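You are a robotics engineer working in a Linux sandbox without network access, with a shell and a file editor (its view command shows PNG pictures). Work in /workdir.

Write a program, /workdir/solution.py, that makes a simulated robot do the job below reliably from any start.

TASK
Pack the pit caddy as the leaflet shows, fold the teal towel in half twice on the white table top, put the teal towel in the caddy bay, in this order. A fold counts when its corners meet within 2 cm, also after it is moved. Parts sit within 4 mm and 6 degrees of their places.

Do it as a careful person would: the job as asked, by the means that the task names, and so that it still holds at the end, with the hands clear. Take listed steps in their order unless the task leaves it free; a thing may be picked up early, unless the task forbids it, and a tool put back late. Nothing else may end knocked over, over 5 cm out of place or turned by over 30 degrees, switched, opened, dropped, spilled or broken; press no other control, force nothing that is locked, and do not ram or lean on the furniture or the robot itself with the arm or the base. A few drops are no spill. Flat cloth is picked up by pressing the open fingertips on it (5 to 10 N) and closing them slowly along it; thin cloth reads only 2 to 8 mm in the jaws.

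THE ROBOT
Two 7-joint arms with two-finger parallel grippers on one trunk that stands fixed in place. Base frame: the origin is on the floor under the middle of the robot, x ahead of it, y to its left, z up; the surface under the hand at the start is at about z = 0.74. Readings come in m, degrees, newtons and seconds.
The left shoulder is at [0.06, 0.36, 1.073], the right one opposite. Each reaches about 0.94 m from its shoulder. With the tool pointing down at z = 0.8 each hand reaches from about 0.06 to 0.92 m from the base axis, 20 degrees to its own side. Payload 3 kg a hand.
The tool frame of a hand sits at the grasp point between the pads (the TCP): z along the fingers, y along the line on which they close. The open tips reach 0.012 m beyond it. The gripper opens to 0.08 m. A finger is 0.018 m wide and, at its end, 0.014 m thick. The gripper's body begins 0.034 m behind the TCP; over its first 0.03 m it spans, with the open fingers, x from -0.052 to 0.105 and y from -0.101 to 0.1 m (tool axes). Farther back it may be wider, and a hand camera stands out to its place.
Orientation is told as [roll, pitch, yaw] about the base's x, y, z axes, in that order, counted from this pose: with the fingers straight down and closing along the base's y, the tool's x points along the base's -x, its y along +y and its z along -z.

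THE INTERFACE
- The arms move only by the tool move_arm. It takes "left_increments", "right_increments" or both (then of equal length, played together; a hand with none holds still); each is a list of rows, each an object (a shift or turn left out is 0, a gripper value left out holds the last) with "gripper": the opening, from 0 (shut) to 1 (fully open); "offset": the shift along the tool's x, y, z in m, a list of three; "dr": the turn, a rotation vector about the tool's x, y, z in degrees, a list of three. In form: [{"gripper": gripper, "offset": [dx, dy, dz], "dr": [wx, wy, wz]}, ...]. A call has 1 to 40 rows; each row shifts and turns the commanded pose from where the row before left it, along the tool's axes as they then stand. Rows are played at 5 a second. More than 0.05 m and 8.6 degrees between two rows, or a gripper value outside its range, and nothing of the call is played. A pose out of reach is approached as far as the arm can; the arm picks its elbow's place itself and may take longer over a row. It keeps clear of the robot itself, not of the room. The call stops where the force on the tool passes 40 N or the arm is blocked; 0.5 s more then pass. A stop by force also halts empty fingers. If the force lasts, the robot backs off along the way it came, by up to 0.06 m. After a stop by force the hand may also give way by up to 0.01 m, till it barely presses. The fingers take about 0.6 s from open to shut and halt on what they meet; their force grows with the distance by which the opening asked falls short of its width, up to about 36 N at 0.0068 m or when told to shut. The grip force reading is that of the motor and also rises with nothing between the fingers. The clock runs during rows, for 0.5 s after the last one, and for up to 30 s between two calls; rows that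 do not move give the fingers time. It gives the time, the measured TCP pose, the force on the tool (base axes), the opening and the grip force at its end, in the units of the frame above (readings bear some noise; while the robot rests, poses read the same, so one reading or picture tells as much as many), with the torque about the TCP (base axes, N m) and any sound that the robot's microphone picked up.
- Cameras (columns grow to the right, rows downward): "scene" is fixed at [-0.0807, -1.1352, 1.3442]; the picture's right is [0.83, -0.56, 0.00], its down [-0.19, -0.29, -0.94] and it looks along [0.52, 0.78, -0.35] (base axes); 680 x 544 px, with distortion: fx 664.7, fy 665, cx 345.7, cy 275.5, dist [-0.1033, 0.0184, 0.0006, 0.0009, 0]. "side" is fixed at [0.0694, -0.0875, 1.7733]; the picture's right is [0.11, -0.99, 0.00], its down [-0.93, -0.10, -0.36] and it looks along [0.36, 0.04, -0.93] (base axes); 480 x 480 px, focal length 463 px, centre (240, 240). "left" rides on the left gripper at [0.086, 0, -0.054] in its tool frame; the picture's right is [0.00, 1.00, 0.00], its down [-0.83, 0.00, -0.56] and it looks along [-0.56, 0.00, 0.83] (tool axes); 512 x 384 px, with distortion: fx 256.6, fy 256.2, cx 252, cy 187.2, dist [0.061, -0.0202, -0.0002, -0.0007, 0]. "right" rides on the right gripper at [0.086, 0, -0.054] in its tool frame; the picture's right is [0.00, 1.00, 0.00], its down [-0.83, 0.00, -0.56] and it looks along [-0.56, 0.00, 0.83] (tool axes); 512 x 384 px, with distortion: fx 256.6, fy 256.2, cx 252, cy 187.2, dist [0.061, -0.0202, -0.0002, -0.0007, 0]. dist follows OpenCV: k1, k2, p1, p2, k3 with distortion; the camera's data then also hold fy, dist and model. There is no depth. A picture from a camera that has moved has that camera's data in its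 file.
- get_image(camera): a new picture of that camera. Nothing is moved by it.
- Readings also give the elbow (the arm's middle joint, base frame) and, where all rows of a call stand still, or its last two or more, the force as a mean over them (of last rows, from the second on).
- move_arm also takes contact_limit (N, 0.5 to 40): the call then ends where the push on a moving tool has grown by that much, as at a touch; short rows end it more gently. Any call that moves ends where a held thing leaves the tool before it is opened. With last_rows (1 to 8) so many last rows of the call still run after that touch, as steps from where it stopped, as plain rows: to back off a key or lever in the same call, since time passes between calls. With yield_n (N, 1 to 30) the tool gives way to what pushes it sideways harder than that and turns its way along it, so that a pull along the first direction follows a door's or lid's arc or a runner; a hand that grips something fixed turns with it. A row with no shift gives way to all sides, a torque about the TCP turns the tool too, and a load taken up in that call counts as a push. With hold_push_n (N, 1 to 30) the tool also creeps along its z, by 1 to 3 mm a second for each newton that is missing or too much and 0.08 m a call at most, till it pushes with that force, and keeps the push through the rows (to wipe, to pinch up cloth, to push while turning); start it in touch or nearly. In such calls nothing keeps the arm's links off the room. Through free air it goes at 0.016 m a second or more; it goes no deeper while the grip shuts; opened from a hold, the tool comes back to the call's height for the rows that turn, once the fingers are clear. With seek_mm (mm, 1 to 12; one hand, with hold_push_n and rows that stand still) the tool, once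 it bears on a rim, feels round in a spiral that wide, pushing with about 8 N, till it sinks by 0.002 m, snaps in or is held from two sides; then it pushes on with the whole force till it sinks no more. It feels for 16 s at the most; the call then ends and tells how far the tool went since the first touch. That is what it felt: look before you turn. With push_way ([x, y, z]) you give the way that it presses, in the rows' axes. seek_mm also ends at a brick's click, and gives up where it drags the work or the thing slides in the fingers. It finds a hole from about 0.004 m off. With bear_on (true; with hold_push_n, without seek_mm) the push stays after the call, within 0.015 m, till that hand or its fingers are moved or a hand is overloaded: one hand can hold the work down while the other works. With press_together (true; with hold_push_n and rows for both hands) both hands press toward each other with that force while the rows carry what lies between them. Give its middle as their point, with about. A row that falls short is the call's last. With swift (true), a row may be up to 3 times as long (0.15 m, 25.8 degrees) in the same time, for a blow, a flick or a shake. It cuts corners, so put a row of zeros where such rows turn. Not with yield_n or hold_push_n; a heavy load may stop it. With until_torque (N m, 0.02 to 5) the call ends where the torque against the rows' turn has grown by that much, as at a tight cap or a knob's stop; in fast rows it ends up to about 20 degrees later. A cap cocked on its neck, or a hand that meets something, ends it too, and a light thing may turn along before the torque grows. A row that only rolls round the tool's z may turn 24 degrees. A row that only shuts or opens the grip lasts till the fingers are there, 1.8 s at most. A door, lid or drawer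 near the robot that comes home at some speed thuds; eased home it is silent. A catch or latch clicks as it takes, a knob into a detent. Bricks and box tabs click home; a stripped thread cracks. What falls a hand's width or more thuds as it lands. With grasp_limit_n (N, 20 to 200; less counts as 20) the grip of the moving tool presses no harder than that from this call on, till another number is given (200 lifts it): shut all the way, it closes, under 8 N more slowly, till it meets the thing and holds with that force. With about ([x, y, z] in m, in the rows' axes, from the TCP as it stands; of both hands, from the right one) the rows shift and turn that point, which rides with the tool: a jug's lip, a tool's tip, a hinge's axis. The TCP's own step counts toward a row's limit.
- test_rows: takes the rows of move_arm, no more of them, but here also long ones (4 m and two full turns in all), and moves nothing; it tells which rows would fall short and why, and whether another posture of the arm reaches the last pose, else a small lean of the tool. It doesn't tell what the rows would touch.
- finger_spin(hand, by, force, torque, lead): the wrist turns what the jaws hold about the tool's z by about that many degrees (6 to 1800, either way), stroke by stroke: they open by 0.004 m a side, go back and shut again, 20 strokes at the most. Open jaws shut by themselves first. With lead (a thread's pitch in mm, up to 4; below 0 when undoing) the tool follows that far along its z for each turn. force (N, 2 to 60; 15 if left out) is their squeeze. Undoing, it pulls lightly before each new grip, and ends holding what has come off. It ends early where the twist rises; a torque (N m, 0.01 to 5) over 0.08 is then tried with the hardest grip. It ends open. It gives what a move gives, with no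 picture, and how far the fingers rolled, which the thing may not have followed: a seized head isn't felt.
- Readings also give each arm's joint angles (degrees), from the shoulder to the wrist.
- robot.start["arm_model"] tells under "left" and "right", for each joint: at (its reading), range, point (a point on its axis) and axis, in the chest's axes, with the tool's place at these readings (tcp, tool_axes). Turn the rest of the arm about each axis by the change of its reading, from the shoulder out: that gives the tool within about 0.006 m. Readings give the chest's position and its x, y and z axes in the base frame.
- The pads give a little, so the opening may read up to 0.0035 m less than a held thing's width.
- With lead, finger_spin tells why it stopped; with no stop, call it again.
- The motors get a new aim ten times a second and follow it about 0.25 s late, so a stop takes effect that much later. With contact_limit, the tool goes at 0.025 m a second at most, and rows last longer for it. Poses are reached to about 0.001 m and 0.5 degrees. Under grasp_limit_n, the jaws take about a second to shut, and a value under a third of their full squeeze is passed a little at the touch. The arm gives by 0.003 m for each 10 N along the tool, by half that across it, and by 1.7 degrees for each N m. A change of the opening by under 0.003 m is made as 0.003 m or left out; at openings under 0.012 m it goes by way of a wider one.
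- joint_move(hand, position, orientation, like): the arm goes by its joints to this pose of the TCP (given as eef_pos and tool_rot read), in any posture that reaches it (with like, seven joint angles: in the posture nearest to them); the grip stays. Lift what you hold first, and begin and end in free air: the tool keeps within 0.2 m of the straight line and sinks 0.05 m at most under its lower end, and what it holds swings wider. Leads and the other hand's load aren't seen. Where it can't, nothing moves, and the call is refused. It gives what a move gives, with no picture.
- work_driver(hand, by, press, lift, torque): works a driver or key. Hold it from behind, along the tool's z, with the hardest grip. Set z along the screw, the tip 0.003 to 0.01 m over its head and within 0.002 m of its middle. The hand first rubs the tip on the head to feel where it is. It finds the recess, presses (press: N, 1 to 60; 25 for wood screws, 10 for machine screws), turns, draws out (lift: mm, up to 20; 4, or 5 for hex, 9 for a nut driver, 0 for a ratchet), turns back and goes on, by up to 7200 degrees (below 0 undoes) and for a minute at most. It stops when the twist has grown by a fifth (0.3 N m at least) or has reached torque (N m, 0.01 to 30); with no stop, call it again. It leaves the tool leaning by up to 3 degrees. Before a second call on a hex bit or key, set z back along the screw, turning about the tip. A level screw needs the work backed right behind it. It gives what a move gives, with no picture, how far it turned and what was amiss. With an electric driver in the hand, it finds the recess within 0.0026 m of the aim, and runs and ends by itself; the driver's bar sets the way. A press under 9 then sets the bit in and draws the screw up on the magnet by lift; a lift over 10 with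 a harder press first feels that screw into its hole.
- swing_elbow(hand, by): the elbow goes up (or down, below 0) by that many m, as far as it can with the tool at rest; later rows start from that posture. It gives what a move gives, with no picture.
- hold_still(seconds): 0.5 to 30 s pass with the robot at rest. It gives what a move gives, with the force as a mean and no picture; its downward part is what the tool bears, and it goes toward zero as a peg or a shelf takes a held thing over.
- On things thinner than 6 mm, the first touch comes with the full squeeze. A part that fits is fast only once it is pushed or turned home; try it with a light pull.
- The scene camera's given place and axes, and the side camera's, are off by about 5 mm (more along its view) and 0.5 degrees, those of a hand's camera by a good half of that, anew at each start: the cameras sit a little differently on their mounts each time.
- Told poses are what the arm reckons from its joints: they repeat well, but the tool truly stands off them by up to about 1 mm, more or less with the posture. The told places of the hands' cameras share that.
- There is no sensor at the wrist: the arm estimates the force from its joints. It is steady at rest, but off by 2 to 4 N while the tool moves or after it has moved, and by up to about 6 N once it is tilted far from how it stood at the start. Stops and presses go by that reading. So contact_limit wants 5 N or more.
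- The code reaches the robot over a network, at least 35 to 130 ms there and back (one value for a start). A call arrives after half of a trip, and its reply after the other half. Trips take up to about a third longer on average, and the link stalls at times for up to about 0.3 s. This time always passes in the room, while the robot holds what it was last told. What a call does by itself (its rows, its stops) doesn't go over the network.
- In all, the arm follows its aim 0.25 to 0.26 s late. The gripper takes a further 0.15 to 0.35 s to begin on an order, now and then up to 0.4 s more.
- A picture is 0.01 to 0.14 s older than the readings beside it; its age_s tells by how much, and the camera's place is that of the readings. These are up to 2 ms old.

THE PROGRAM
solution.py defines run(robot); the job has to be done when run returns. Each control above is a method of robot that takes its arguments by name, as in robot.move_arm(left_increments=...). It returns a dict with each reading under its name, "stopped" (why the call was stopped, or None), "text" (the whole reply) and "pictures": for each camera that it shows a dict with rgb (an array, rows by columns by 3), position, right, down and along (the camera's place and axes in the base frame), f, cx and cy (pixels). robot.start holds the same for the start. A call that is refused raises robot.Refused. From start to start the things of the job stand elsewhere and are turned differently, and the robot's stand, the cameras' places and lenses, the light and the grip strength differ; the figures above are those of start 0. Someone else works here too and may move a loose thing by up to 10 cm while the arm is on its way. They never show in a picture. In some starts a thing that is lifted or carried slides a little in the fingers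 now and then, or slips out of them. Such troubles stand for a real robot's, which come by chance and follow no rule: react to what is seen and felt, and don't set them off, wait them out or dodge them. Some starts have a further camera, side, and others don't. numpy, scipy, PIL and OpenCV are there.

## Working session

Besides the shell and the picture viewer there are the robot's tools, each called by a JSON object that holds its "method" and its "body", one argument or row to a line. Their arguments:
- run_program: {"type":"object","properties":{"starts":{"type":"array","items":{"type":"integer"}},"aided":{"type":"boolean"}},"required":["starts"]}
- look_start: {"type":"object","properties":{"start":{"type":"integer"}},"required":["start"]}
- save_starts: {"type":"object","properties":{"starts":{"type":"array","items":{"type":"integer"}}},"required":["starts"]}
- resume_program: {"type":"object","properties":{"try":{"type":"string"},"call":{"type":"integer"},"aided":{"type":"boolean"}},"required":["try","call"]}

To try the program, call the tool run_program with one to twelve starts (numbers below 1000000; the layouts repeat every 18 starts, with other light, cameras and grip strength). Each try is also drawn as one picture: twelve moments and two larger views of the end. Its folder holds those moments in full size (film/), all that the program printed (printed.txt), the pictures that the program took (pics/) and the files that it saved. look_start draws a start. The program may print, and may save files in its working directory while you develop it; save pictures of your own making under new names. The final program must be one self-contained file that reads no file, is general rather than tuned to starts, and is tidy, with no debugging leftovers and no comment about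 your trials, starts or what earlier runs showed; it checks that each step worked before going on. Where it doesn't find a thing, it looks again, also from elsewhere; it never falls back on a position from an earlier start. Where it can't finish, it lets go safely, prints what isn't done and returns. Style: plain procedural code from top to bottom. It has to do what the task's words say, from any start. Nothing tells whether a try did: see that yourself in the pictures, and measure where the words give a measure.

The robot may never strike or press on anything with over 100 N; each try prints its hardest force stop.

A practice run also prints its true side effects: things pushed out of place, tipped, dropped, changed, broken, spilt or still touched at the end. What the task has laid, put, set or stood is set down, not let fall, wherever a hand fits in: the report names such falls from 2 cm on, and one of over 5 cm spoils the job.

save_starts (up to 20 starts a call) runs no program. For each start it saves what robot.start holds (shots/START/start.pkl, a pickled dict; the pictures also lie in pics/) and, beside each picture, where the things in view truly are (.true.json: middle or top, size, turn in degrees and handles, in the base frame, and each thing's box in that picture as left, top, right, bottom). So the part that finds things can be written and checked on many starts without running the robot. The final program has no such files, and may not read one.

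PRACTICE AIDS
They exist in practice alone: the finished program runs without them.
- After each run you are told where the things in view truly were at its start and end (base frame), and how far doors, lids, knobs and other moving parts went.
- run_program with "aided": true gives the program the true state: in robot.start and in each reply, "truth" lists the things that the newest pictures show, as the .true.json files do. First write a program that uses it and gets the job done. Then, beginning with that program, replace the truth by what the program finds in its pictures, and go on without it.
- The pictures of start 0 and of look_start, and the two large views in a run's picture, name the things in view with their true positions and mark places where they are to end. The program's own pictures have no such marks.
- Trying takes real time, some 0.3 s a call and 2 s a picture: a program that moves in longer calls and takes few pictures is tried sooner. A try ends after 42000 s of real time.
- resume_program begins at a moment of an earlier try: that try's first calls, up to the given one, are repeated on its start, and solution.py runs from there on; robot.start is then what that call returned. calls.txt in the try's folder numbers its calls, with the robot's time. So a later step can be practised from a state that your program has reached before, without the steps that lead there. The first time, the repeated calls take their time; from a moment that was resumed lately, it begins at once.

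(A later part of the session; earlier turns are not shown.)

View /workdir/w/a.png

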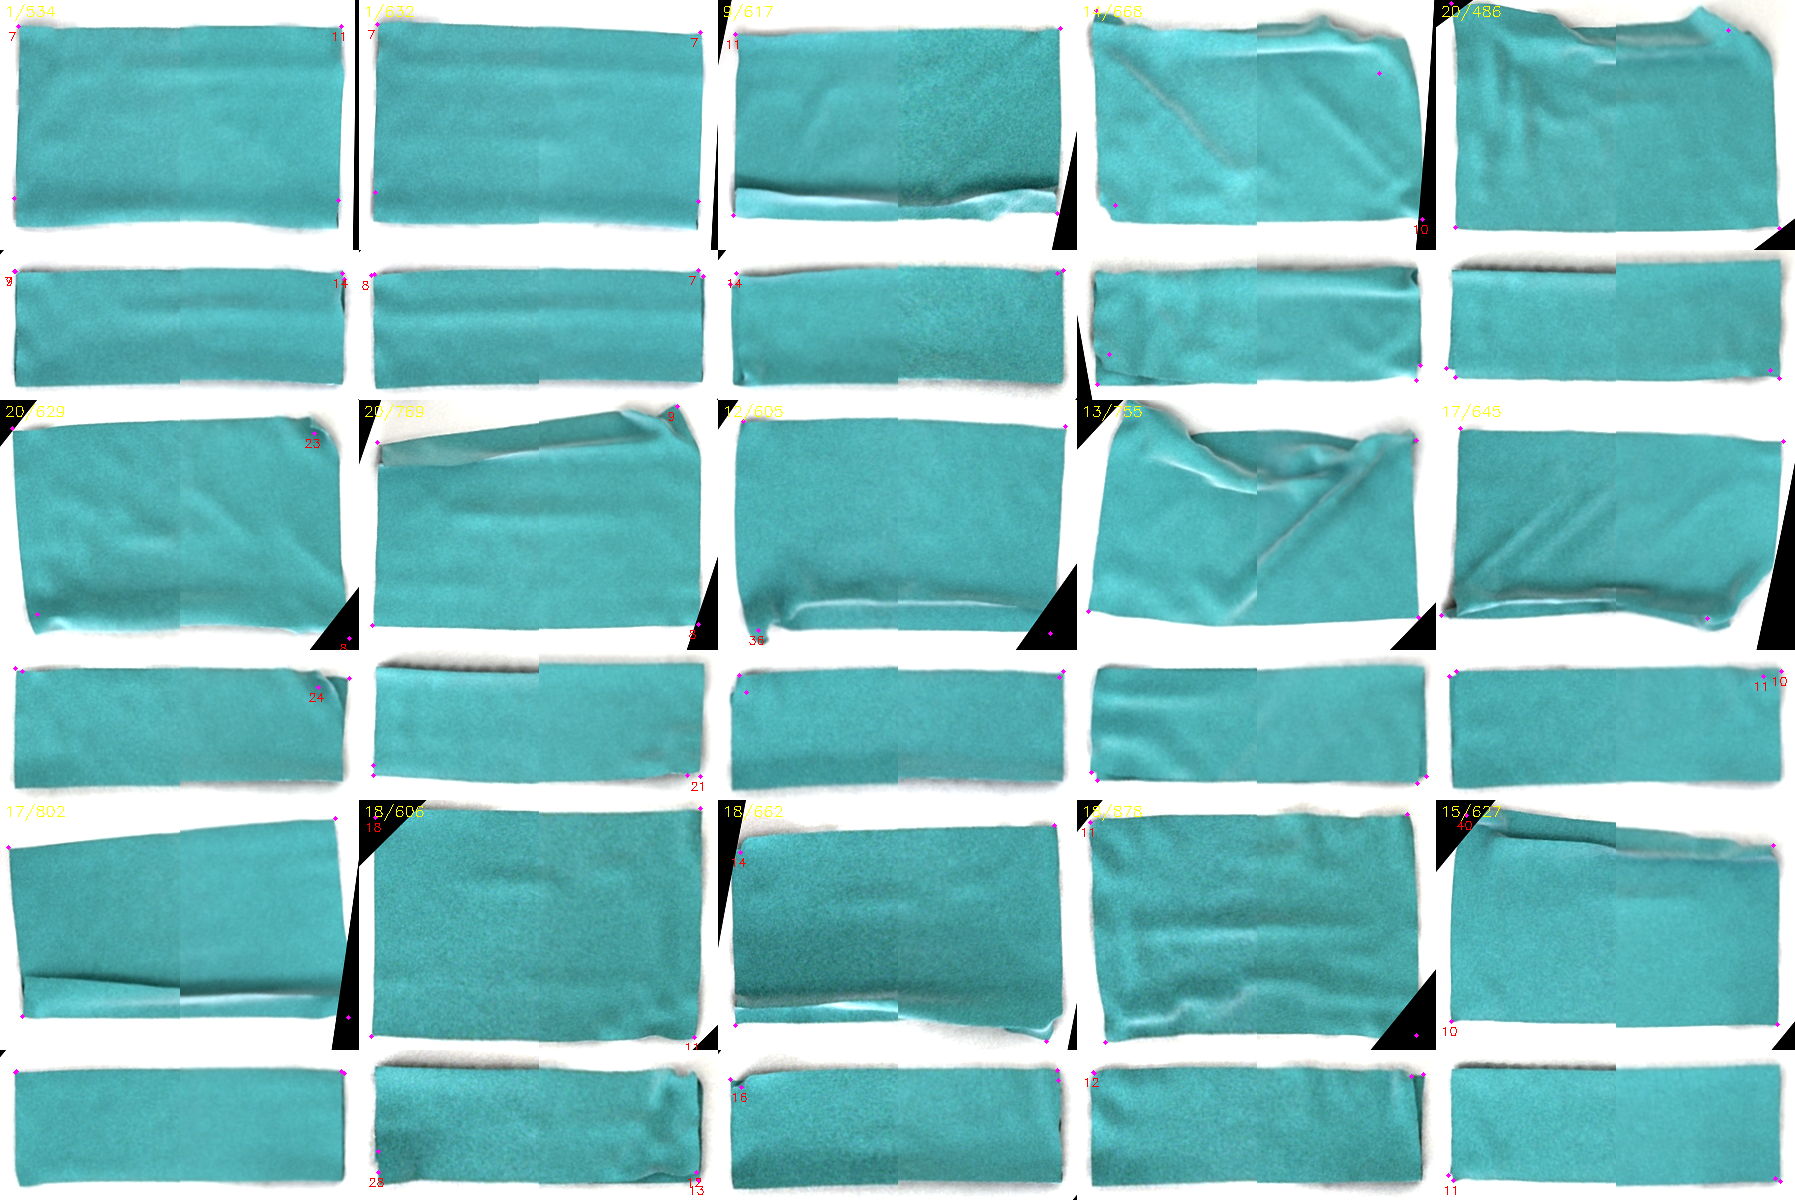

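```bash
cd /workdir && wc -l src/*.py && cat build.sh
```

```text
    79 src/a_base.py
   201 src/b_cam.py
   179 src/c_move.py
   100 src/d_world.py
   274 src/e_find.py
   120 src/f_survey.py
   348 src/g_pack.py
   236 src/h_towel_see.py
   289 src/i_towel.py
   245 src/j_fold.py
    13 src/y_run.py
  2084 total
#!/bin/bash
# ./build.sh [extra files...]  -> solution.py
cd /workdir && python3 w/lint.py && cat src/*.py "$@" > solution.py && python3 -c "import solution" && wc -l solution.py
```

```bash
cd /workdir && cat src/j_fold.py src/y_run.py
```

```text
# ---------------------------------------------------------------- folding the towel
# Each fold is made by lifting the towel along its fold line, so that the halves hang side by side,
# and sweeping it down on the table with the fold leading.

STRIP, PACKET = (TOWEL_LONG + 0.003, TOWEL_SHORT / 2), (TOWEL_SHORT / 2 + 0.002, TOWEL_LONG / 2 + 0.007)
SWEEP_SLIP = 0.004  # The half that lands on top gains this much in the sweep.
RIDGE_LIFT, RIDGE_REACH, RIDGE_TIPS, RIDGE_SLOPE = 0.085, 0.108, 0.05, 17
GATE = np.array([BAY[0], -CADDY_HALF[1] - 0.065])
SCOOP_OPENING, SCOOP_ROLL = 0.03, 7


def sweep_course(hang, end):
    return np.array([[0, hang + 0.025], [0.8 * hang, 0.72 * hang], [1.45 * hang, end + 0.01], [1.45 * hang + 0.02, end]])


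def ridge_ways(first, loop, outward):
    """The poses for the second fold: one hand pinches the loop and lifts it, the other takes the ridge that rises."""
    second, out = OTHER[first], np.concatenate([outward, np.zeros(outward.shape[:-1] + (4,))], -1)
    pinch = fingertips_down(loop + 0.004 * outward, wrist_yaw(first, loop, heading(-outward))[0], -15)
    take = raised(fingertips_down(loop - RIDGE_REACH * outward,
                                  wrist_yaw(second, loop, heading(outward))[0], -33), RIDGE_TIPS)
    lifted = pinch + [0, 0, RIDGE_LIFT, 0, -5, 0]
    return {first: np.stack([pinch, lifted, lifted], -2),
            second: np.stack([raised(take, 0.06) - 0.07 * out, raised(take, 0.04) - 0.04 * out, take], -2)}


def ridge_effort(first, loop, outward):
    crossed = np.maximum(-SIDE[first] * outward[..., 1] - 0.35, 0)
    return effort(ridge_ways(first, loop, outward)) + 10 * crossed


def strip_lays(leads, pitches, spacing):
    """The ways of laying the first fold, rated also by how well the second one can follow."""
    course = sweep_course(TOWEL_SHORT / 2 - 0.02, 0.012)
    frames, costs = free_frames(np.arange(-60, 61, 10), leads, course, TOWEL_LONG + 0.02)
    if len(frames):
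        later = np.min([ridge_effort(hand, frames[:, :2] + 0.015 * travel(frames), travel(frames)) for hand in HANDS], 0)
        behind = frames[:, None, :2] + np.array([[-0.28], [-0.2], [0.12]]) * travel(frames)[:, None]
        crowded = cKDTree(obstacles()).query(np.insert(behind, 2, state["table"] + 0.1, axis=2))[0].min(axis=1) < 0.05
        costs += 2 * np.maximum(later, 0.6) + 2 * (later > 1) + crowded
    return rate_lays(frames, costs, pitches, spacing, course)


def fold_along(robot, first, second):
    """Folds the spread towel along its length, given the corners of its flat side; False if the arms can't."""
    inward, cloud = left_of(unit(second - first)), obstacles()
    ends = dict(zip(HANDS, sorted((first, second), key=lambda end: -end[1])))
    across = unit(ends["left"] - ends["right"])
    onward = np.sign(-left_of(across) @ inward)

    def pose_at(hand, edge, pitch):
        spot = edge - SIDE[hand] * across * 0.012
        return fingertips_down(spot, wrist_yaw(hand, spot, heading(across) - 90 - 90 * SIDE[hand])[0], pitch)

    def poses_for(pitches, depth):
        return {hand: pose_at(hand, ends[hand] + depth * inward, pitches[hand]) for hand in HANDS}

    options = [dict(zip(HANDS, pitches)) for pitches in lattice(NIP_PITCHES, NIP_PITCHES)]
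    for pitches in sorted(options, key=lambda pitches: max(effort(approach(poses_for(pitches, STRIP[1]))), 0.6)):
        lays = strip_lays([-1, 1], pitches, TOWEL_LONG - 0.04)
        poses = poses_for(pitches, STRIP[1])
        if lays and free_hands(poses.values(), cloud) and can_approach(robot, poses):
            break
    else:
        return False
    lead = min(lays, key=lambda lay: lay[0] + 0.4 * (lay[1][3] != onward))[1][3]
    depth = TOWEL_SHORT / 2 - SWEEP_SLIP * lead * onward
    if move(robot, approach(poses_for(pitches, depth)), opening=NIP_OPENING):
        return True
    for hand in HANDS:
        view, outward = look(robot, hand), SIDE[hand] * across
        edge, base = edge_near(view, ends[hand] + depth * inward, outward), edge_near(view, ends[hand] - 0.03 * outward, -inward)
        if edge is None or base is None:
            return True
        poses[hand] = pose_at(hand, edge + 0.7 * inward * ((base - ends[hand]) @ inward), pitches[hand])
    if not take_cloth(robot, poses):
        return True
    if lift(robot, HANDS, 0.185):
        spacing = pull_taut(robot, TOWEL_LONG)
        if all(map(has_cloth, HANDS)) and lay_down(robot, strip_lays([lead], pitches, spacing), HANDS):
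            leave_cloth(robot, HANDS)
            state.update(folds=1, towel=state["towel"] - 0.05 * state["way"])
            return True
    give_up(robot)
    return True


def packet_lays(pitches, spacing):
    """The ways of laying the second fold so that it points at the end of the caddy's bay."""
    course = sweep_course(TOWEL_LONG / 2 - 0.022, 0.014)
    before, aside, askew, lead = lattice(span(0.07, 0.19, 0.02), span(-0.04, 0.1, 0.02), np.arange(-30, 31, 10), [-1, 1]).T
    way = direction(state["caddy"][2] + 90 + askew)
    ends = in_caddy(GATE)[:2] - way * before[:, None] - left_of(way) * aside[:, None]
    frames = np.c_[ends, heading(way * lead[:, None]), lead]
    rim = lattice(np.linspace(-course[-1, 0], 0, 4), [-0.08, 0.08])
    room = room_at(ends[:, None] + way[:, None] * rim[:, :1] + left_of(way)[:, None] * rim[:, 1:]).min(axis=1)
    swing = np.abs(frames[:, 2] + 90 - heading(state["aim"]["left"] - state["aim"]["right"]) % 360)
    costs = 0.006 * np.abs(askew) + 0.5 * np.abs(aside) / before + 0.001 * np.abs(wrap(swing)) + 3 * np.abs(before - 0.12)
    fit = (room > 0.01) & (np.abs(frames[:, 2]) < 115) & (np.abs(aside) < 0.6 * before)
    return rate_lays(frames[fit], costs[fit], pitches, spacing, course, apart=0.04)


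def take_ridge(robot, first, loop, outward):
    """Gets hold of the strip's fold line with both hands and brings it level; False if a hand misses."""
    second, ways = OTHER[first], ridge_ways(first, loop, outward)
    if not nip(robot, first, ways[first][0]) or not has_cloth(first, 3) or go(robot, first, ways[first][1], step=0.01):
        return False
    for lower in (0.0, 0.012):
        if go(robot, second, *raised(ways[second][1:], -lower), step=0.025, opening=0.08):
            return False
        note(robot.move_arm(**{second + "_increments": [{"gripper": part} for part in (0.7, 0.45, 0.2, 0.0)]}))
        if has_cloth(second, 4):
            pivot, pose = state["aim"][first], state["aim"][second]
            tilt = Rotation.from_rotvec(np.r_[left_of(outward), 0] * RIDGE_SLOPE, degrees=True).as_matrix()
            level = pose_from(pivot[:3] + tilt @ (pose[:3] - pivot[:3]), tilt @ tool_axes(pose))
            level[5] = pose[5]
            return not move(robot, {first: [raised(pivot, 0.135)], second: [raised(level, 0.135)]}, step=0.015)
        set_jaws(robot, second, 0.08)
    return False


def fold_across(robot, loop, outward):
    """Folds the strip in half, given the middle of its folded side; False if the arms can't."""
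    cloud = obstacles()
    for first in sorted(HANDS, key=lambda hand: ridge_effort(hand, loop, outward)):
        ways = ridge_ways(first, loop, outward)
        lead_in = approach({hand: raised(way[0], 0 if hand == first else -0.1) for hand, way in ways.items()}, 0.17)
        if (ridge_effort(first, loop, outward) < 1.15 and effort(lead_in) < 1.15
                and all(free_hands([*lead_in[hand], *ways[hand]], cloud, 0.08) for hand in HANDS)
                and in_reach(robot, {hand: [*lead_in[hand], *raised(ways[hand], 0.003)] for hand in HANDS})):
            break
    else:
        return False
    if move(robot, lead_in, opening=NIP_OPENING):
        return True
    seen = edge_near(look(robot, first), loop, outward)
    if seen is None:
        return True
    if take_ridge(robot, first, seen, outward) and all(has_cloth(hand, 4) for hand in HANDS):
        aims = state["aim"]
        lays = packet_lays({hand: aims[hand][4] for hand in HANDS}, length((aims["left"] - aims["right"])[:2]))
        if lay_down(robot, lays, HANDS):
            leave_cloth(robot, HANDS)
            state.update(folds=2, towel=state["towel"] - 0.08 * state["way"])
            return True
    give_up(robot)
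    return True


def fold_towel(robot):
    """Spreads the towel till it lies flat and folds it twice, starting anew whenever a fold isn't neat."""
    while state["rounds"] < 60:
        state["rounds"] += 1
        outline, corners = see_towel(robot)
        strip = loop_of(outline, state["way"], *STRIP) if state["folds"] == 1 else None
        edge = clean_edge(outline, None if state["folds"] else state["way"])
        if not (strip and fold_across(robot, *strip)) and not (edge and fold_along(robot, *edge)):
            spread_once(robot, outline, corners)
        if state["folds"] == 2:
            return
    raise Unfinished("the towel could not be folded neatly")


# ---------------------------------------------------------------- putting the towel away

def see_packet(robot):
    """Looks straight down at the folded towel and the caddy; returns the towel's outline, or None."""
    stand_back(robot)
    x, y = state["towel"]
    for ahead in (0.055, 0.11):
        place = np.r_[max(x + ahead, 0.42), (2 * y + state["caddy"][1]) / 3, state["table"] + SAFE_HEIGHT]
        view = look_from(robot, "left", np.r_[place, 0, 25, 0])
        outline = towel_outline([view], *work_area(), height=0.004)
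        if outline is not None and follow_caddy(view):
            state["towel"] = centre_of(outline)
            break
    return outline


def draw_packet(robot, loop, outward, course):
    """Scoops up the packet's fold and draws it along a course of places in the caddy's frame and heights.

    Most of the packet stays on what it lies on, which keeps the layers together.
    """
    roll = np.radians(SCOOP_ROLL)
    spots = np.array([in_caddy(spot)[:2] for spot in course[:, :2]])
    yaws = segment(wrap(heading(outward) - 90), state["caddy"][2], len(course) + 1)[1:]

    def way_for(loop, pitch):
        scoop = fingertips_down(loop + outward * (0.0095 - SCOOP_OPENING / 2), wrap(heading(outward) - 90), pitch)
        scoop += [0, 0, roll * (SCOOP_OPENING / 2 + FINGERTIP[2]), -SCOOP_ROLL, 0, 0]
        scoop[2] += CADDY_FLOOR * (np.abs(caddy_spots(loop)) < CADDY_HALF).all()
        return np.vstack([scoop, fingertips_down(spots, yaws, pitch) + course[:, 2:] * np.eye(6)[2]])

    cloud = obstacles()
    for pitch in sorted((-15, 12, 20), key=lambda pitch: max(effort({"left": way_for(loop, pitch)}), 0.5)):
        way = way_for(loop, pitch)
        if free_hands(way, cloud, SCOOP_OPENING, 0.002) and in_reach(robot, {"left": [raised(way[0], 0.12), *way]}):
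            break
    else:
        return False
    if hop(robot, {"left": raised(way[0], 0.12)}, opening=SCOOP_OPENING):
        return False
    loop = edge_near(look(robot, "left"), loop, outward)
    if loop is None:
        return False
    way = way_for(loop, pitch)
    done = nip(robot, "left", way[0], slide=1.0) and has_cloth("left", 4)
    if done:
        done = not go(robot, "left", raised(state["aim"]["left"], 0.01), *way[1:], step=0.012) and has_cloth("left")
        state["way"] = direction(state["aim"]["left"][5] + 90)
    leave_cloth(robot, ["left"], 0.026)
    return done


def stow_towel(robot):
    """Draws the packet up to the bay's end, looks at it again and draws it in; False if it isn't neat."""
    lined_up = False
    for _ in range(7):
        outline = see_packet(robot)
        packet = None if outline is None else loop_of(outline, state["way"], *PACKET)
        if packet is None:
            return False
        if (np.abs(caddy_spots(outline) - BAY) < BAY_HALF + 0.002).all():
            return True
        grip = caddy_spots(packet[0] - 0.02 * packet[1])
        if lined_up:
            over = np.array([[-0.165, 0.07], [-0.14, 0.085], [-0.10, 0.085], [-0.04, 0.055], [0.02, 0.035], [0.086, 0.018]])
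            course = np.c_[np.full(len(over), BAY[0]), over][over[:, 0] > min(grip[1] + 0.015, 0.08)]
        else:
            goal = np.r_[GATE[0], max(GATE[1] - 0.02, grip[1] + 0.05)]
            course = np.c_[grip + np.outer([0.25, 0.7, 1], goal - grip), [0.09, 0.05, 0.014]]
        if draw_packet(robot, *packet, course):
            state["towel"], lined_up = state["aim"]["left"][:2] - 0.08 * state["way"], True
    raise Unfinished("the folded towel could not be put into the bay")


def pack_towel(robot):
    chart_table(robot)
    fold_towel(robot)
    while not stow_towel(robot):
        state["folds"] = 0
        fold_towel(robot)


def run(robot):
    state.update(aim={}, pose={}, width={}, mount={}, table=0.74, seats=make_seats(), parts=[], heaps={},
                 folds=0, way=None, released=[], spacing=0.0, rounds=0, dice=np.random.default_rng(0))
    note(robot.start)
    try:
        first_looks(robot)
        pack_caddy(robot)
        pack_towel(robot)
    except Unfinished as trouble:
        print("Not done:", trouble)
    park(robot)
```

```bash
cd /workdir && cat src/a_base.py src/b_cam.py src/c_move.py
```

```text
"""Pack the pit caddy, fold the teal towel twice and lay it in the caddy's bay.

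Lengths are in metres and angles in degrees, in the robot's base frame. A pose is
[x, y, z, roll, pitch, yaw]. Heights of things are counted from the table top.
"""
from collections import Counter
from itertools import permutations, product

import cv2
import numpy as np
from scipy import ndimage
from scipy.spatial import cKDTree
from scipy.spatial.transform import Rotation

HANDS = ("left", "right")
UP = np.array([0.0, 0.0, 1.0])
TOOL_DOWN = np.diag([-1.0, 1.0, -1.0])

state = {}


class Unfinished(Exception):
    """Tells which step of the job could not be done."""


# ---------------------------------------------------------------- geometry

def unit(v):
    v = np.asarray(v, float)
    return v / np.maximum(np.linalg.norm(v, axis=-1, keepdims=True), 1e-9)


def wrap(angle, period=360.0):
    return (angle + period / 2) % period - period / 2


def heading(v):
    v = np.asarray(v, float)
    return np.degrees(np.arctan2(v[..., 1], v[..., 0]))


def direction(angle):
    return np.stack([np.cos(np.radians(angle)), np.sin(np.radians(angle))], -1)


def length(v):
    return np.linalg.norm(v, axis=-1)


def dot(a, b):
    return np.sum(a * b, axis=-1)


def turn(yaw, pitch=0.0, roll=0.0):
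    return Rotation.from_euler("xyz", [roll, pitch, yaw], degrees=True).as_matrix()


def tool_axes(pose):
    angles = np.asarray(pose, float)[..., 3:]
    turns = Rotation.from_euler("xyz", angles.reshape(-1, 3), degrees=True).as_matrix()
    return turns.reshape(angles.shape[:-1] + (3, 3)) @ TOOL_DOWN


def pose_from(position, axes):
    return np.r_[position, Rotation.from_matrix(axes @ TOOL_DOWN).as_euler("xyz", degrees=True)]


def segment(a, b, count):
    return np.linspace(np.asarray(a, float), np.asarray(b, float), count)


def arc(radius, height, first=0.0, last=360.0, count=40):
    angles = np.radians(np.linspace(first, last, count, endpoint=last - first < 360))
    return np.c_[radius * np.cos(angles), radius * np.sin(angles), np.full(count, height)]


def lattice(*ranges):
    """All combinations of the given values, one to a row."""
    return np.stack(np.meshgrid(*ranges, indexing="ij"), -1).reshape(-1, len(ranges))


# ---------------------------------------------------------------- cameras

def make_view(picture, mount=None):
    """A picture with its camera; mount corrects the told place of a hand's camera."""
    axes = unit([picture["right"], picture["down"], picture["along"]])
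    view = {"at": np.array(picture["position"], float), "axes": axes, "raw": picture["rgb"],
            "focal": np.array([picture["f"], picture.get("fy", picture["f"])], float),
            "centre": np.array([picture["cx"], picture["cy"]], float),
            "dist": np.array(picture.get("dist", np.zeros(5)), float), "maps": {}}
    if mount is not None:
        view.update(remounted(view, mount))
    rgb = picture["rgb"].astype(np.float32)
    some = rgb[::4, ::4].reshape(-1, 3)
    pale = some[np.ptp(some, axis=1) < 0.36 * some.max(axis=1)]
    pale = pale[pale.sum(axis=1) >= np.percentile(pale.sum(axis=1), 50)]
    view["rgb"] = rgb / np.maximum(np.median(pale, axis=0), 1.0)
    return view


def remounted(view, mount):
    """The camera shifted and turned along its own axes."""
    twist = Rotation.from_rotvec(mount[3:], degrees=True).as_matrix()
    return {**view, "at": view["at"] + mount[:3] @ view["axes"], "axes": twist.T @ view["axes"]}


def project(view, points):
    local = (np.asarray(points, float) - view["at"]) @ view["axes"].T
    flat = local[..., :2] / np.maximum(local[..., 2:], 1e-3)
    flat = np.clip(flat, -1.5, 1.5)
    x, y = flat[..., 0], flat[..., 1]
    k1, k2, p1, p2, k3 = view["dist"]
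    r2 = x * x + y * y
    gain = 1 + r2 * (k1 + r2 * (k2 + r2 * k3))
    bent = np.stack([x * gain + 2 * p1 * x * y + p2 * (r2 + 2 * x * x),
                     y * gain + 2 * p2 * x * y + p1 * (r2 + 2 * y * y)], -1)
    return bent * view["focal"] + view["centre"]


def sight_lines(view, pixels):
    pixels = np.asarray(pixels, float)
    flat = ((pixels - view["centre"]) / view["focal"]).reshape(-1, 1, 2)
    flat = cv2.undistortPoints(flat, np.eye(3), view["dist"]).reshape(-1, 2)
    return unit(np.c_[flat, np.ones(len(flat))] @ view["axes"]).reshape(pixels.shape[:-1] + (3,))


def on_level(view, pixels, z):
    lines = sight_lines(view, pixels)
    return view["at"] + lines * (z - view["at"][2]) / np.minimum(lines[..., 2:], -0.05)


def sample(image, pixels):
    """Picture values between pixels; NaN outside the picture."""
    return ndimage.map_coordinates(image, [pixels[..., 1], pixels[..., 0]], order=1, cval=np.nan)


def ramp(value, low, high):
    return np.clip((value - low) / (high - low), 0.0, 1.0)


HUES = {"red": (0, 20), "yellow": (45, 17), "green": (130, 27), "teal": (176, 23),
        "blue": (220, 20), "purple": (272, 28)}


def layer(view, name):
    """How much each pixel looks like a colour, 'dark' or 'pale'; NaN where the fingers are."""
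    maps, rgb = view["maps"], view["rgb"]
    if name in maps:
        return maps[name]
    if "hsv" not in maps:
        maps["hsv"] = cv2.cvtColor(cv2.GaussianBlur(rgb, (0, 0), 0.7), cv2.COLOR_RGB2HSV)
    hue, saturation, value = np.moveaxis(maps["hsv"], -1, 0)
    if name == "bright":
        result = rgb.mean(axis=2)
    elif name == "pale":
        result = rgb.min(axis=2)
    elif name == "strong":
        result = rgb.max(axis=2)
    elif name == "ruddy":
        result = rgb[..., 0] - rgb[..., 1]
    elif name == "white":
        result = ramp(value, 0.3, 0.45) * ramp(saturation, 0.38, 0.24)
    elif name == "dark":
        result = ramp(value, 0.42, 0.25) * ramp(saturation * value, 0.14, 0.08)
    else:
        middle, spread = HUES[name]
        result = (ramp(np.abs(wrap(hue - middle)), spread * 1.3, spread * 0.8)
                  * ramp(saturation, 0.15, 0.28) * ramp(saturation * value, 0.03, 0.07))
    if "hidden" in view:
        result = np.where(view["hidden"], np.nan, result)
    maps[name] = result.astype(np.float32)
    return maps[name]


def fit_outline(views, outline, guess, leeway, reaches=(6, 4, 3, 2, 2)):
    """Fits a shape's parameters to the edges in the pictures.

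    outline(parameters, view) lists the shape's edges as (pixels, a pixel on the side where
    the layer is higher, layer name, least step). Leeway is how far each parameter is expected
    to be off. Returns the parameters and the share of the visible outline that was met.
    """
    guess, leeway = np.array(guess, float), np.array(leeway, float)
    free = np.flatnonzero(leeway > 0)
    values, share = guess.copy(), 0.0

    def traced(parameters):
        return np.vstack([edge[0] for view in views for edge in outline(parameters, view)])

    for reach in reaches:
        steps = np.arange(-reach - 1, reach + 1.01, 0.25)
        normals, offsets, strengths = [], [], []
        for view in views:
            for pixels, high_side, name, least in outline(values, view):
                normal = unit(np.gradient(pixels, axis=0))[:, ::-1] * [1, -1]
                normal *= np.sign(np.sum((high_side - pixels) * normal, axis=1, keepdims=True))
                profile = sample(layer(view, name), pixels[:, None] + steps[:, None] * normal[:, None])
                rise = profile[:, 8:] - profile[:, :-8]
                seen = np.isfinite(rise).all(axis=1)
                rise = np.nan_to_num(rise)
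                peak = rise.max(axis=1, keepdims=True)
                near = np.abs(steps[4:-4] - steps[4:-4][rise.argmax(axis=1)][:, None]) <= 1.5
                weight = np.maximum(rise - 0.6 * peak, 0) * near + 1e-9
                normals.append(normal)
                offsets.append(weight @ steps[4:-4] / weight.sum(axis=1))
                strengths.append(np.where(seen & np.isfinite(least), peak[:, 0] / least, np.nan))
        normals, offsets, strengths = map(np.concatenate, (normals, offsets, strengths))
        found = np.nan_to_num(strengths) >= 1
        if found.sum() < 8:
            return values, 0.0
        here = traced(values)
        slopes = np.stack([np.sum((traced(values + 0.01 * leeway * (np.arange(len(guess)) == k))
                                   - here) * normals, axis=1) / 0.01 for k in free], axis=1)
        drift = (values - guess)[free] / leeway[free]
        change = np.zeros(len(free))
        for tolerance in np.geomspace(reach, 0.6, 6):
            weight = found / (1 + ((offsets - slopes @ change) / tolerance) ** 2) ** 2
            change = np.linalg.solve(slopes.T * weight @ slopes + np.eye(len(free)),
                                     slopes.T * weight @ offsets - drift)
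        values[free] += change * leeway[free]
        met = found & (np.abs(offsets - slopes @ change) < 1.2)
        share = met.sum() / max(np.isfinite(strengths).sum(), min(0.25 * len(met), 24))
    return values, share


# Edges of a finger's dark pad with the gripper open: from, to, and the way to the lighter side.
PAD_EDGES = (([0.0087, 0.043, 0.00926], [0.0087, 0.048, 0.00926], [0, 0, 1]),
             ([-0.00795, 0.043, -0.0062], [-0.00795, 0.047, -0.0062], [-1, 0, 0]),
             ([0.0087, 0.0493, 0.008], [0.0087, 0.0493, -0.0045], [0, 1, 0]),
             ([0.005, 0.0479, -0.0062], [-0.007, 0.0479, -0.0062], [0, 1, 0]),
             ([-0.0077, 0.0395, -0.0045], [-0.0077, 0.0395, -0.001], [0, -1, 0]))


def find_mount(view, pose):
    """Where a hand's camera really sits, from where it sees the open fingers' pads."""
    axes = tool_axes(pose)
    edges = [(pose[:3] + segment(a, b, 10) * [1, side, 1] @ axes.T, axes @ np.multiply(way, [1, side, 1]) / 1000)
             for side in (-1, 1) for a, b, way in PAD_EDGES]
    points = np.vstack([line for line, _ in edges])
    ways = np.vstack([np.tile(way, (10, 1)) for _, way in edges])
    across = np.arange(-0.008, 0.0081, 0.001)
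    shifts = lattice(across, across, np.arange(-0.012, 0.0121, 0.0015))
    moved = points - (shifts @ view["axes"])[:, None]
    level = np.log(layer(view, "bright") + 0.05)
    steps = sample(level, project(view, moved + ways)) - sample(level, project(view, moved - ways))
    best = shifts[np.nanmean(np.clip(steps, -0.7, 0.7), axis=1).argmax()]

    def outline(mount, _):
        camera = remounted(view, mount)
        return [(project(camera, line), project(camera, line + way), "bright", 0.08) for line, way in edges]

    return fit_outline([view], outline, np.r_[best, 0, 0, 0], [0.003, 0.003, 0.004, 0, 0, 0.4])


def finger_mask(view, pose, width):
    """The pixels that a hand's own fingers cover."""
    mask = np.zeros(view["raw"].shape[:2], np.uint8)
    for side in (-1, 1):
        for block in (lattice([-0.01, 0.01], [-0.001, 0.016], [-0.008, 0.012]),
                      np.vstack([lattice([-0.011, 0.011], [0.005, 0.018], [-0.006]),
                                 lattice([-0.012, 0.012], [0.0, 0.028], [-0.03])]),
                      lattice([-0.012, 0.012], [-0.001, 0.028], [-0.05, -0.026])):
            corners = pose[:3] + (block + [0, width / 2, 0]) * [1, side, 1] @ tool_axes(pose).T
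            cv2.fillConvexPoly(mask, cv2.convexHull(np.int32(project(view, corners))), 1)
    return mask > 0


def covered(view, clouds):
    """The view with the things that these clouds outline blanked out."""
    mask = np.uint8(view["hidden"])
    for cloud in clouds:
        cv2.fillConvexPoly(mask, cv2.convexHull(np.int32(project(view, cloud))), 1)
    return {**view, "hidden": mask > 0, "maps": {}}


def look(robot, hand):
    """A new view from a hand's camera."""
    view = make_view(robot.get_image(camera=hand)["pictures"][hand], state["mount"].get(hand))
    view["pose"] = state["pose"][hand].copy()
    view["hidden"] = finger_mask(view, view["pose"], state["width"][hand])
    return view


# ---------------------------------------------------------------- moving

def note(reply, exact=()):
    """Keeps the readings, and from them the estimate of each hand's commanded pose."""
    state["reply"] = reply
    for hand in HANDS:
        pose = np.array(list(reply[hand + "_eef_pos"]) + list(reply[hand + "_tool_rot"]), float)
        aim = state["aim"].get(hand, pose)
        pose[3:] = aim[3:] + wrap(pose[3:] - aim[3:])
        error = pose - aim
        near = np.linalg.norm(error[:3]) < 0.002 and np.abs(error[3:]).max() < 0.8
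        state["aim"][hand] = aim + error * (0.25 if near and hand not in exact else 1.0)
        state["pose"][hand] = pose
        state["width"][hand] = reply[hand + "_gripper_width"]


def rows_through(poses):
    """The rows that lead from the first pose through the others."""
    rows = []
    for a, b in zip(poses, poses[1:]):
        axes = tool_axes(a)
        twist = Rotation.from_matrix(axes.T @ tool_axes(b)).as_rotvec(degrees=True)
        rows.append({"offset": (axes.T @ (b[:3] - a[:3])).tolist(), "dr": twist.tolist()})
    return rows


def fine_paths(ways, step, swing):
    """Each hand's waypoints cut into equally many steps, from its commanded pose on."""
    paths = {hand: [state["aim"][hand]] for hand in ways}
    for goals in zip(*ways.values()):
        gaps = [np.asarray(goal, float) - paths[hand][-1] for hand, goal in zip(ways, goals)]
        count = max(max(np.linalg.norm(gap[:3]) / step, np.hypot(abs(gap[3]) + abs(gap[5]), gap[4]) / swing)
                    for gap in gaps)
        for hand, goal in zip(ways, goals):
            paths[hand] += list(segment(paths[hand][-1], goal, max(int(np.ceil(count)), 1) + 1)[1:])
    return paths


def mind_elbow(robot, hand):
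    """Raises an elbow that has swung outward, away from the wall beside the robot."""
    pose = state["pose"][hand]
    astray = np.array(state["reply"][hand + "_elbow"]) - arm_points(hand, pose)[0]
    if SIDE[hand] * astray[1] > 0.07 and pose[2] > state["table"] + 0.1:
        note(robot.swing_elbow(hand=hand, by=0.2))


def move(robot, ways, step=0.04, opening=None, **options):
    """Moves hands through their waypoints together; returns why it stopped, or None."""
    paths, batch = fine_paths(ways, step, 7.5), 10 if step >= 0.02 else 40
    for first in range(0, len(next(iter(paths.values()))) - 1, batch):
        rows = {}
        for hand, path in paths.items():
            stretch = path[first:first + batch + 1]
            rows[hand + "_increments"] = rows_through(stretch)
            if opening is not None:
                rows[hand + "_increments"][0]["gripper"] = float(np.clip(opening / 0.08, 0, 1))
            state["aim"][hand] = stretch[-1]
        reply = robot.move_arm(**rows, **options)
        note(reply, exact=ways if reply["stopped"] else ())
        for hand in ways:
            mind_elbow(robot, hand)
        if reply["stopped"] or "out of reach" in reply["text"]:
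            return reply["stopped"] or "out of reach"
    return None


def go(robot, hand, *poses, **options):
    return move(robot, {hand: poses}, **options)


def trust_readings(hand):
    """Counts the next move from the measured pose, which takes out the arm's steady error."""
    state["aim"][hand] = state["pose"][hand].copy()


def set_jaws(robot, hand, opening, **options):
    note(robot.move_arm(**{hand + "_increments": [{"gripper": float(np.clip(opening / 0.08, 0, 1))}]}, **options))
    return state["width"][hand]


def in_reach(robot, ways):
    """Whether the arms can follow these waypoints from where they are."""
    paths = fine_paths(ways, 1.0, 45.0)
    try:
        reply = robot.test_rows(**{hand + "_increments": rows_through(path) for hand, path in paths.items()})
    except robot.Refused:
        return False
    return "fall short" not in reply["text"]


def at_height(pose, height):
    return np.r_[pose[:2], state["table"] + height, pose[3:]]


def raised(pose, by):
    return np.asarray(pose, float) + [0, 0, by, 0, 0, 0]


SHOULDERS = {"left": np.array([0.06, 0.36, 1.073]), "right": np.array([0.06, -0.36, 1.073])}
SIDE = {"left": 1.0, "right": -1.0}


def wrist_yaw(hand, place, yaw):
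    """The yaw as the wrist can reach it at this place, and how many degrees it has to spare."""
    middle = heading(np.asarray(place)[..., :2] - SHOULDERS[hand][:2]) - 45.0 * SIDE[hand]
    off = wrap(yaw - middle)
    return middle + off, 164.0 - np.abs(off)


def strain(hand, poses):
    """How awkward poses are for the arm, from 0 (easy) to 1 and more (not to be used)."""
    fingers = tool_axes(poses)[..., 2]
    wrist = poses[..., :3] - 0.207 * fingers - SHOULDERS[hand]
    stretch = length(wrist)
    bend = 10 + 100 * stretch - np.degrees(np.arcsin(dot(fingers[..., :2], unit(wrist[..., :2]))))
    return np.max([0 * stretch, (stretch - 0.68) / 0.11, (0.42 - stretch) / 0.12, (40 - bend) / 20,
                   (60 - wrist_yaw(hand, poses, poses[..., 5])[1]) / 45], axis=0)


ARM_RADII = np.array([0.08, 0.08, 0.08, 0.08, 0.075, 0.06, 0.05, 0.035, 0.035, 0.025])


def arm_points(hand, poses):
    """Points along an arm whose elbow is up, from the elbow to the hand's camera."""
    across, along, fingers = np.moveaxis(tool_axes(poses), -1, 0)
    flange = poses[..., :3] - 0.207 * fingers - SHOULDERS[hand]
    wrist = flange - 0.088 * unit(flange - dot(flange, fingers)[..., None] * fingers)
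    reach, line = length(wrist)[..., None], unit(wrist)
    out = (0.327 ** 2 - 0.393 ** 2 + reach ** 2) / (2 * reach)
    elbow = out * line + np.sqrt(np.maximum(0.327 ** 2 - out ** 2, 0)) * unit(UP - line[..., 2:] * line)
    palm = flange + 0.13 * fingers
    points = [*np.linspace(elbow, wrist, 5), flange, flange + 0.07 * fingers,
              palm + 0.07 * along, palm - 0.07 * along, palm + 0.09 * across]
    return np.stack(points, -2) + SHOULDERS[hand]


def effort(ways, apart=0.09):
    """The worst strain along the hands' ways; it counts too if the arms aren't this far apart."""
    worst = [strain(hand, poses) for hand, poses in ways.items()]
    if len(ways) == 2:
        left, right = (arm_points(hand, ways[hand]) for hand in HANDS)
        gaps = length(left[..., None, :] - right[..., None, :, :]) - ARM_RADII - ARM_RADII[:, None]
        worst.append((apart - gaps.min(axis=(-2, -1))) / 0.08)
    return np.max(worst, axis=(0, -1))


def hand_blocks(opening):
    """The hand as boxes in its tool frame: low corners and high corners."""
    half = opening / 2
    blocks = [([-0.020, -0.102, -0.055], [0.020, 0.102, -0.034]),
              ([-0.030, -0.103, -0.125], [0.030, 0.103, -0.055]),
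              ([-0.052, -0.030, -0.090], [-0.030, 0.030, -0.050]),
              ([0.072, -0.016, -0.082], [0.108, 0.016, -0.043]),
              ([0.030, -0.007, -0.105], [0.060, 0.007, -0.079]),
              ([0.060, -0.007, -0.090], [0.080, 0.007, -0.069]),
              ([-0.060, -0.090, -0.170], [0.060, 0.090, -0.125]),
              ([-0.075, -0.075, -0.290], [0.075, 0.075, -0.170])]
    for thick, top, bottom in ((0.015, -0.008, 0.012), (0.019, -0.014, -0.008), (0.023, -0.02, -0.014),
                               (0.027, -0.034, -0.02)):
        blocks.append(([-0.010, half, top], [0.010, half + thick, bottom]))
        blocks.append(([-0.010, -half - thick, top], [0.010, -half, bottom]))
    return np.array(blocks, np.float32).transpose(1, 0, 2)


def clearance(pose, opening, cloud):
    """The least distance from the hand at this pose to the cloud's points; 0 at the table or a wall."""
    axes = tool_axes(pose)
    low, high = hand_blocks(opening)
    middles, sizes = pose[:3] + (low + high) / 2 @ axes.T, (high - low) / 2 @ np.abs(axes.T)
    if (middles - sizes)[:, 2].min() < state["table"] + 0.001 or ((middles + sizes)[:, :2] > state["walls"]).any():
        return 0.0
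    local = ((cloud - pose[:3]) @ axes).astype(np.float32)
    local = local[(np.abs(local[:, :2]).max(axis=1) < 0.14) & (local[:, 2] < 0.045)]
    if not len(local):
        return 0.03
    outside = np.maximum(np.maximum(low - local[:, None], local[:, None] - high), 0)
    return min(0.03, float(np.sqrt((outside ** 2).sum(axis=2).min())))
```

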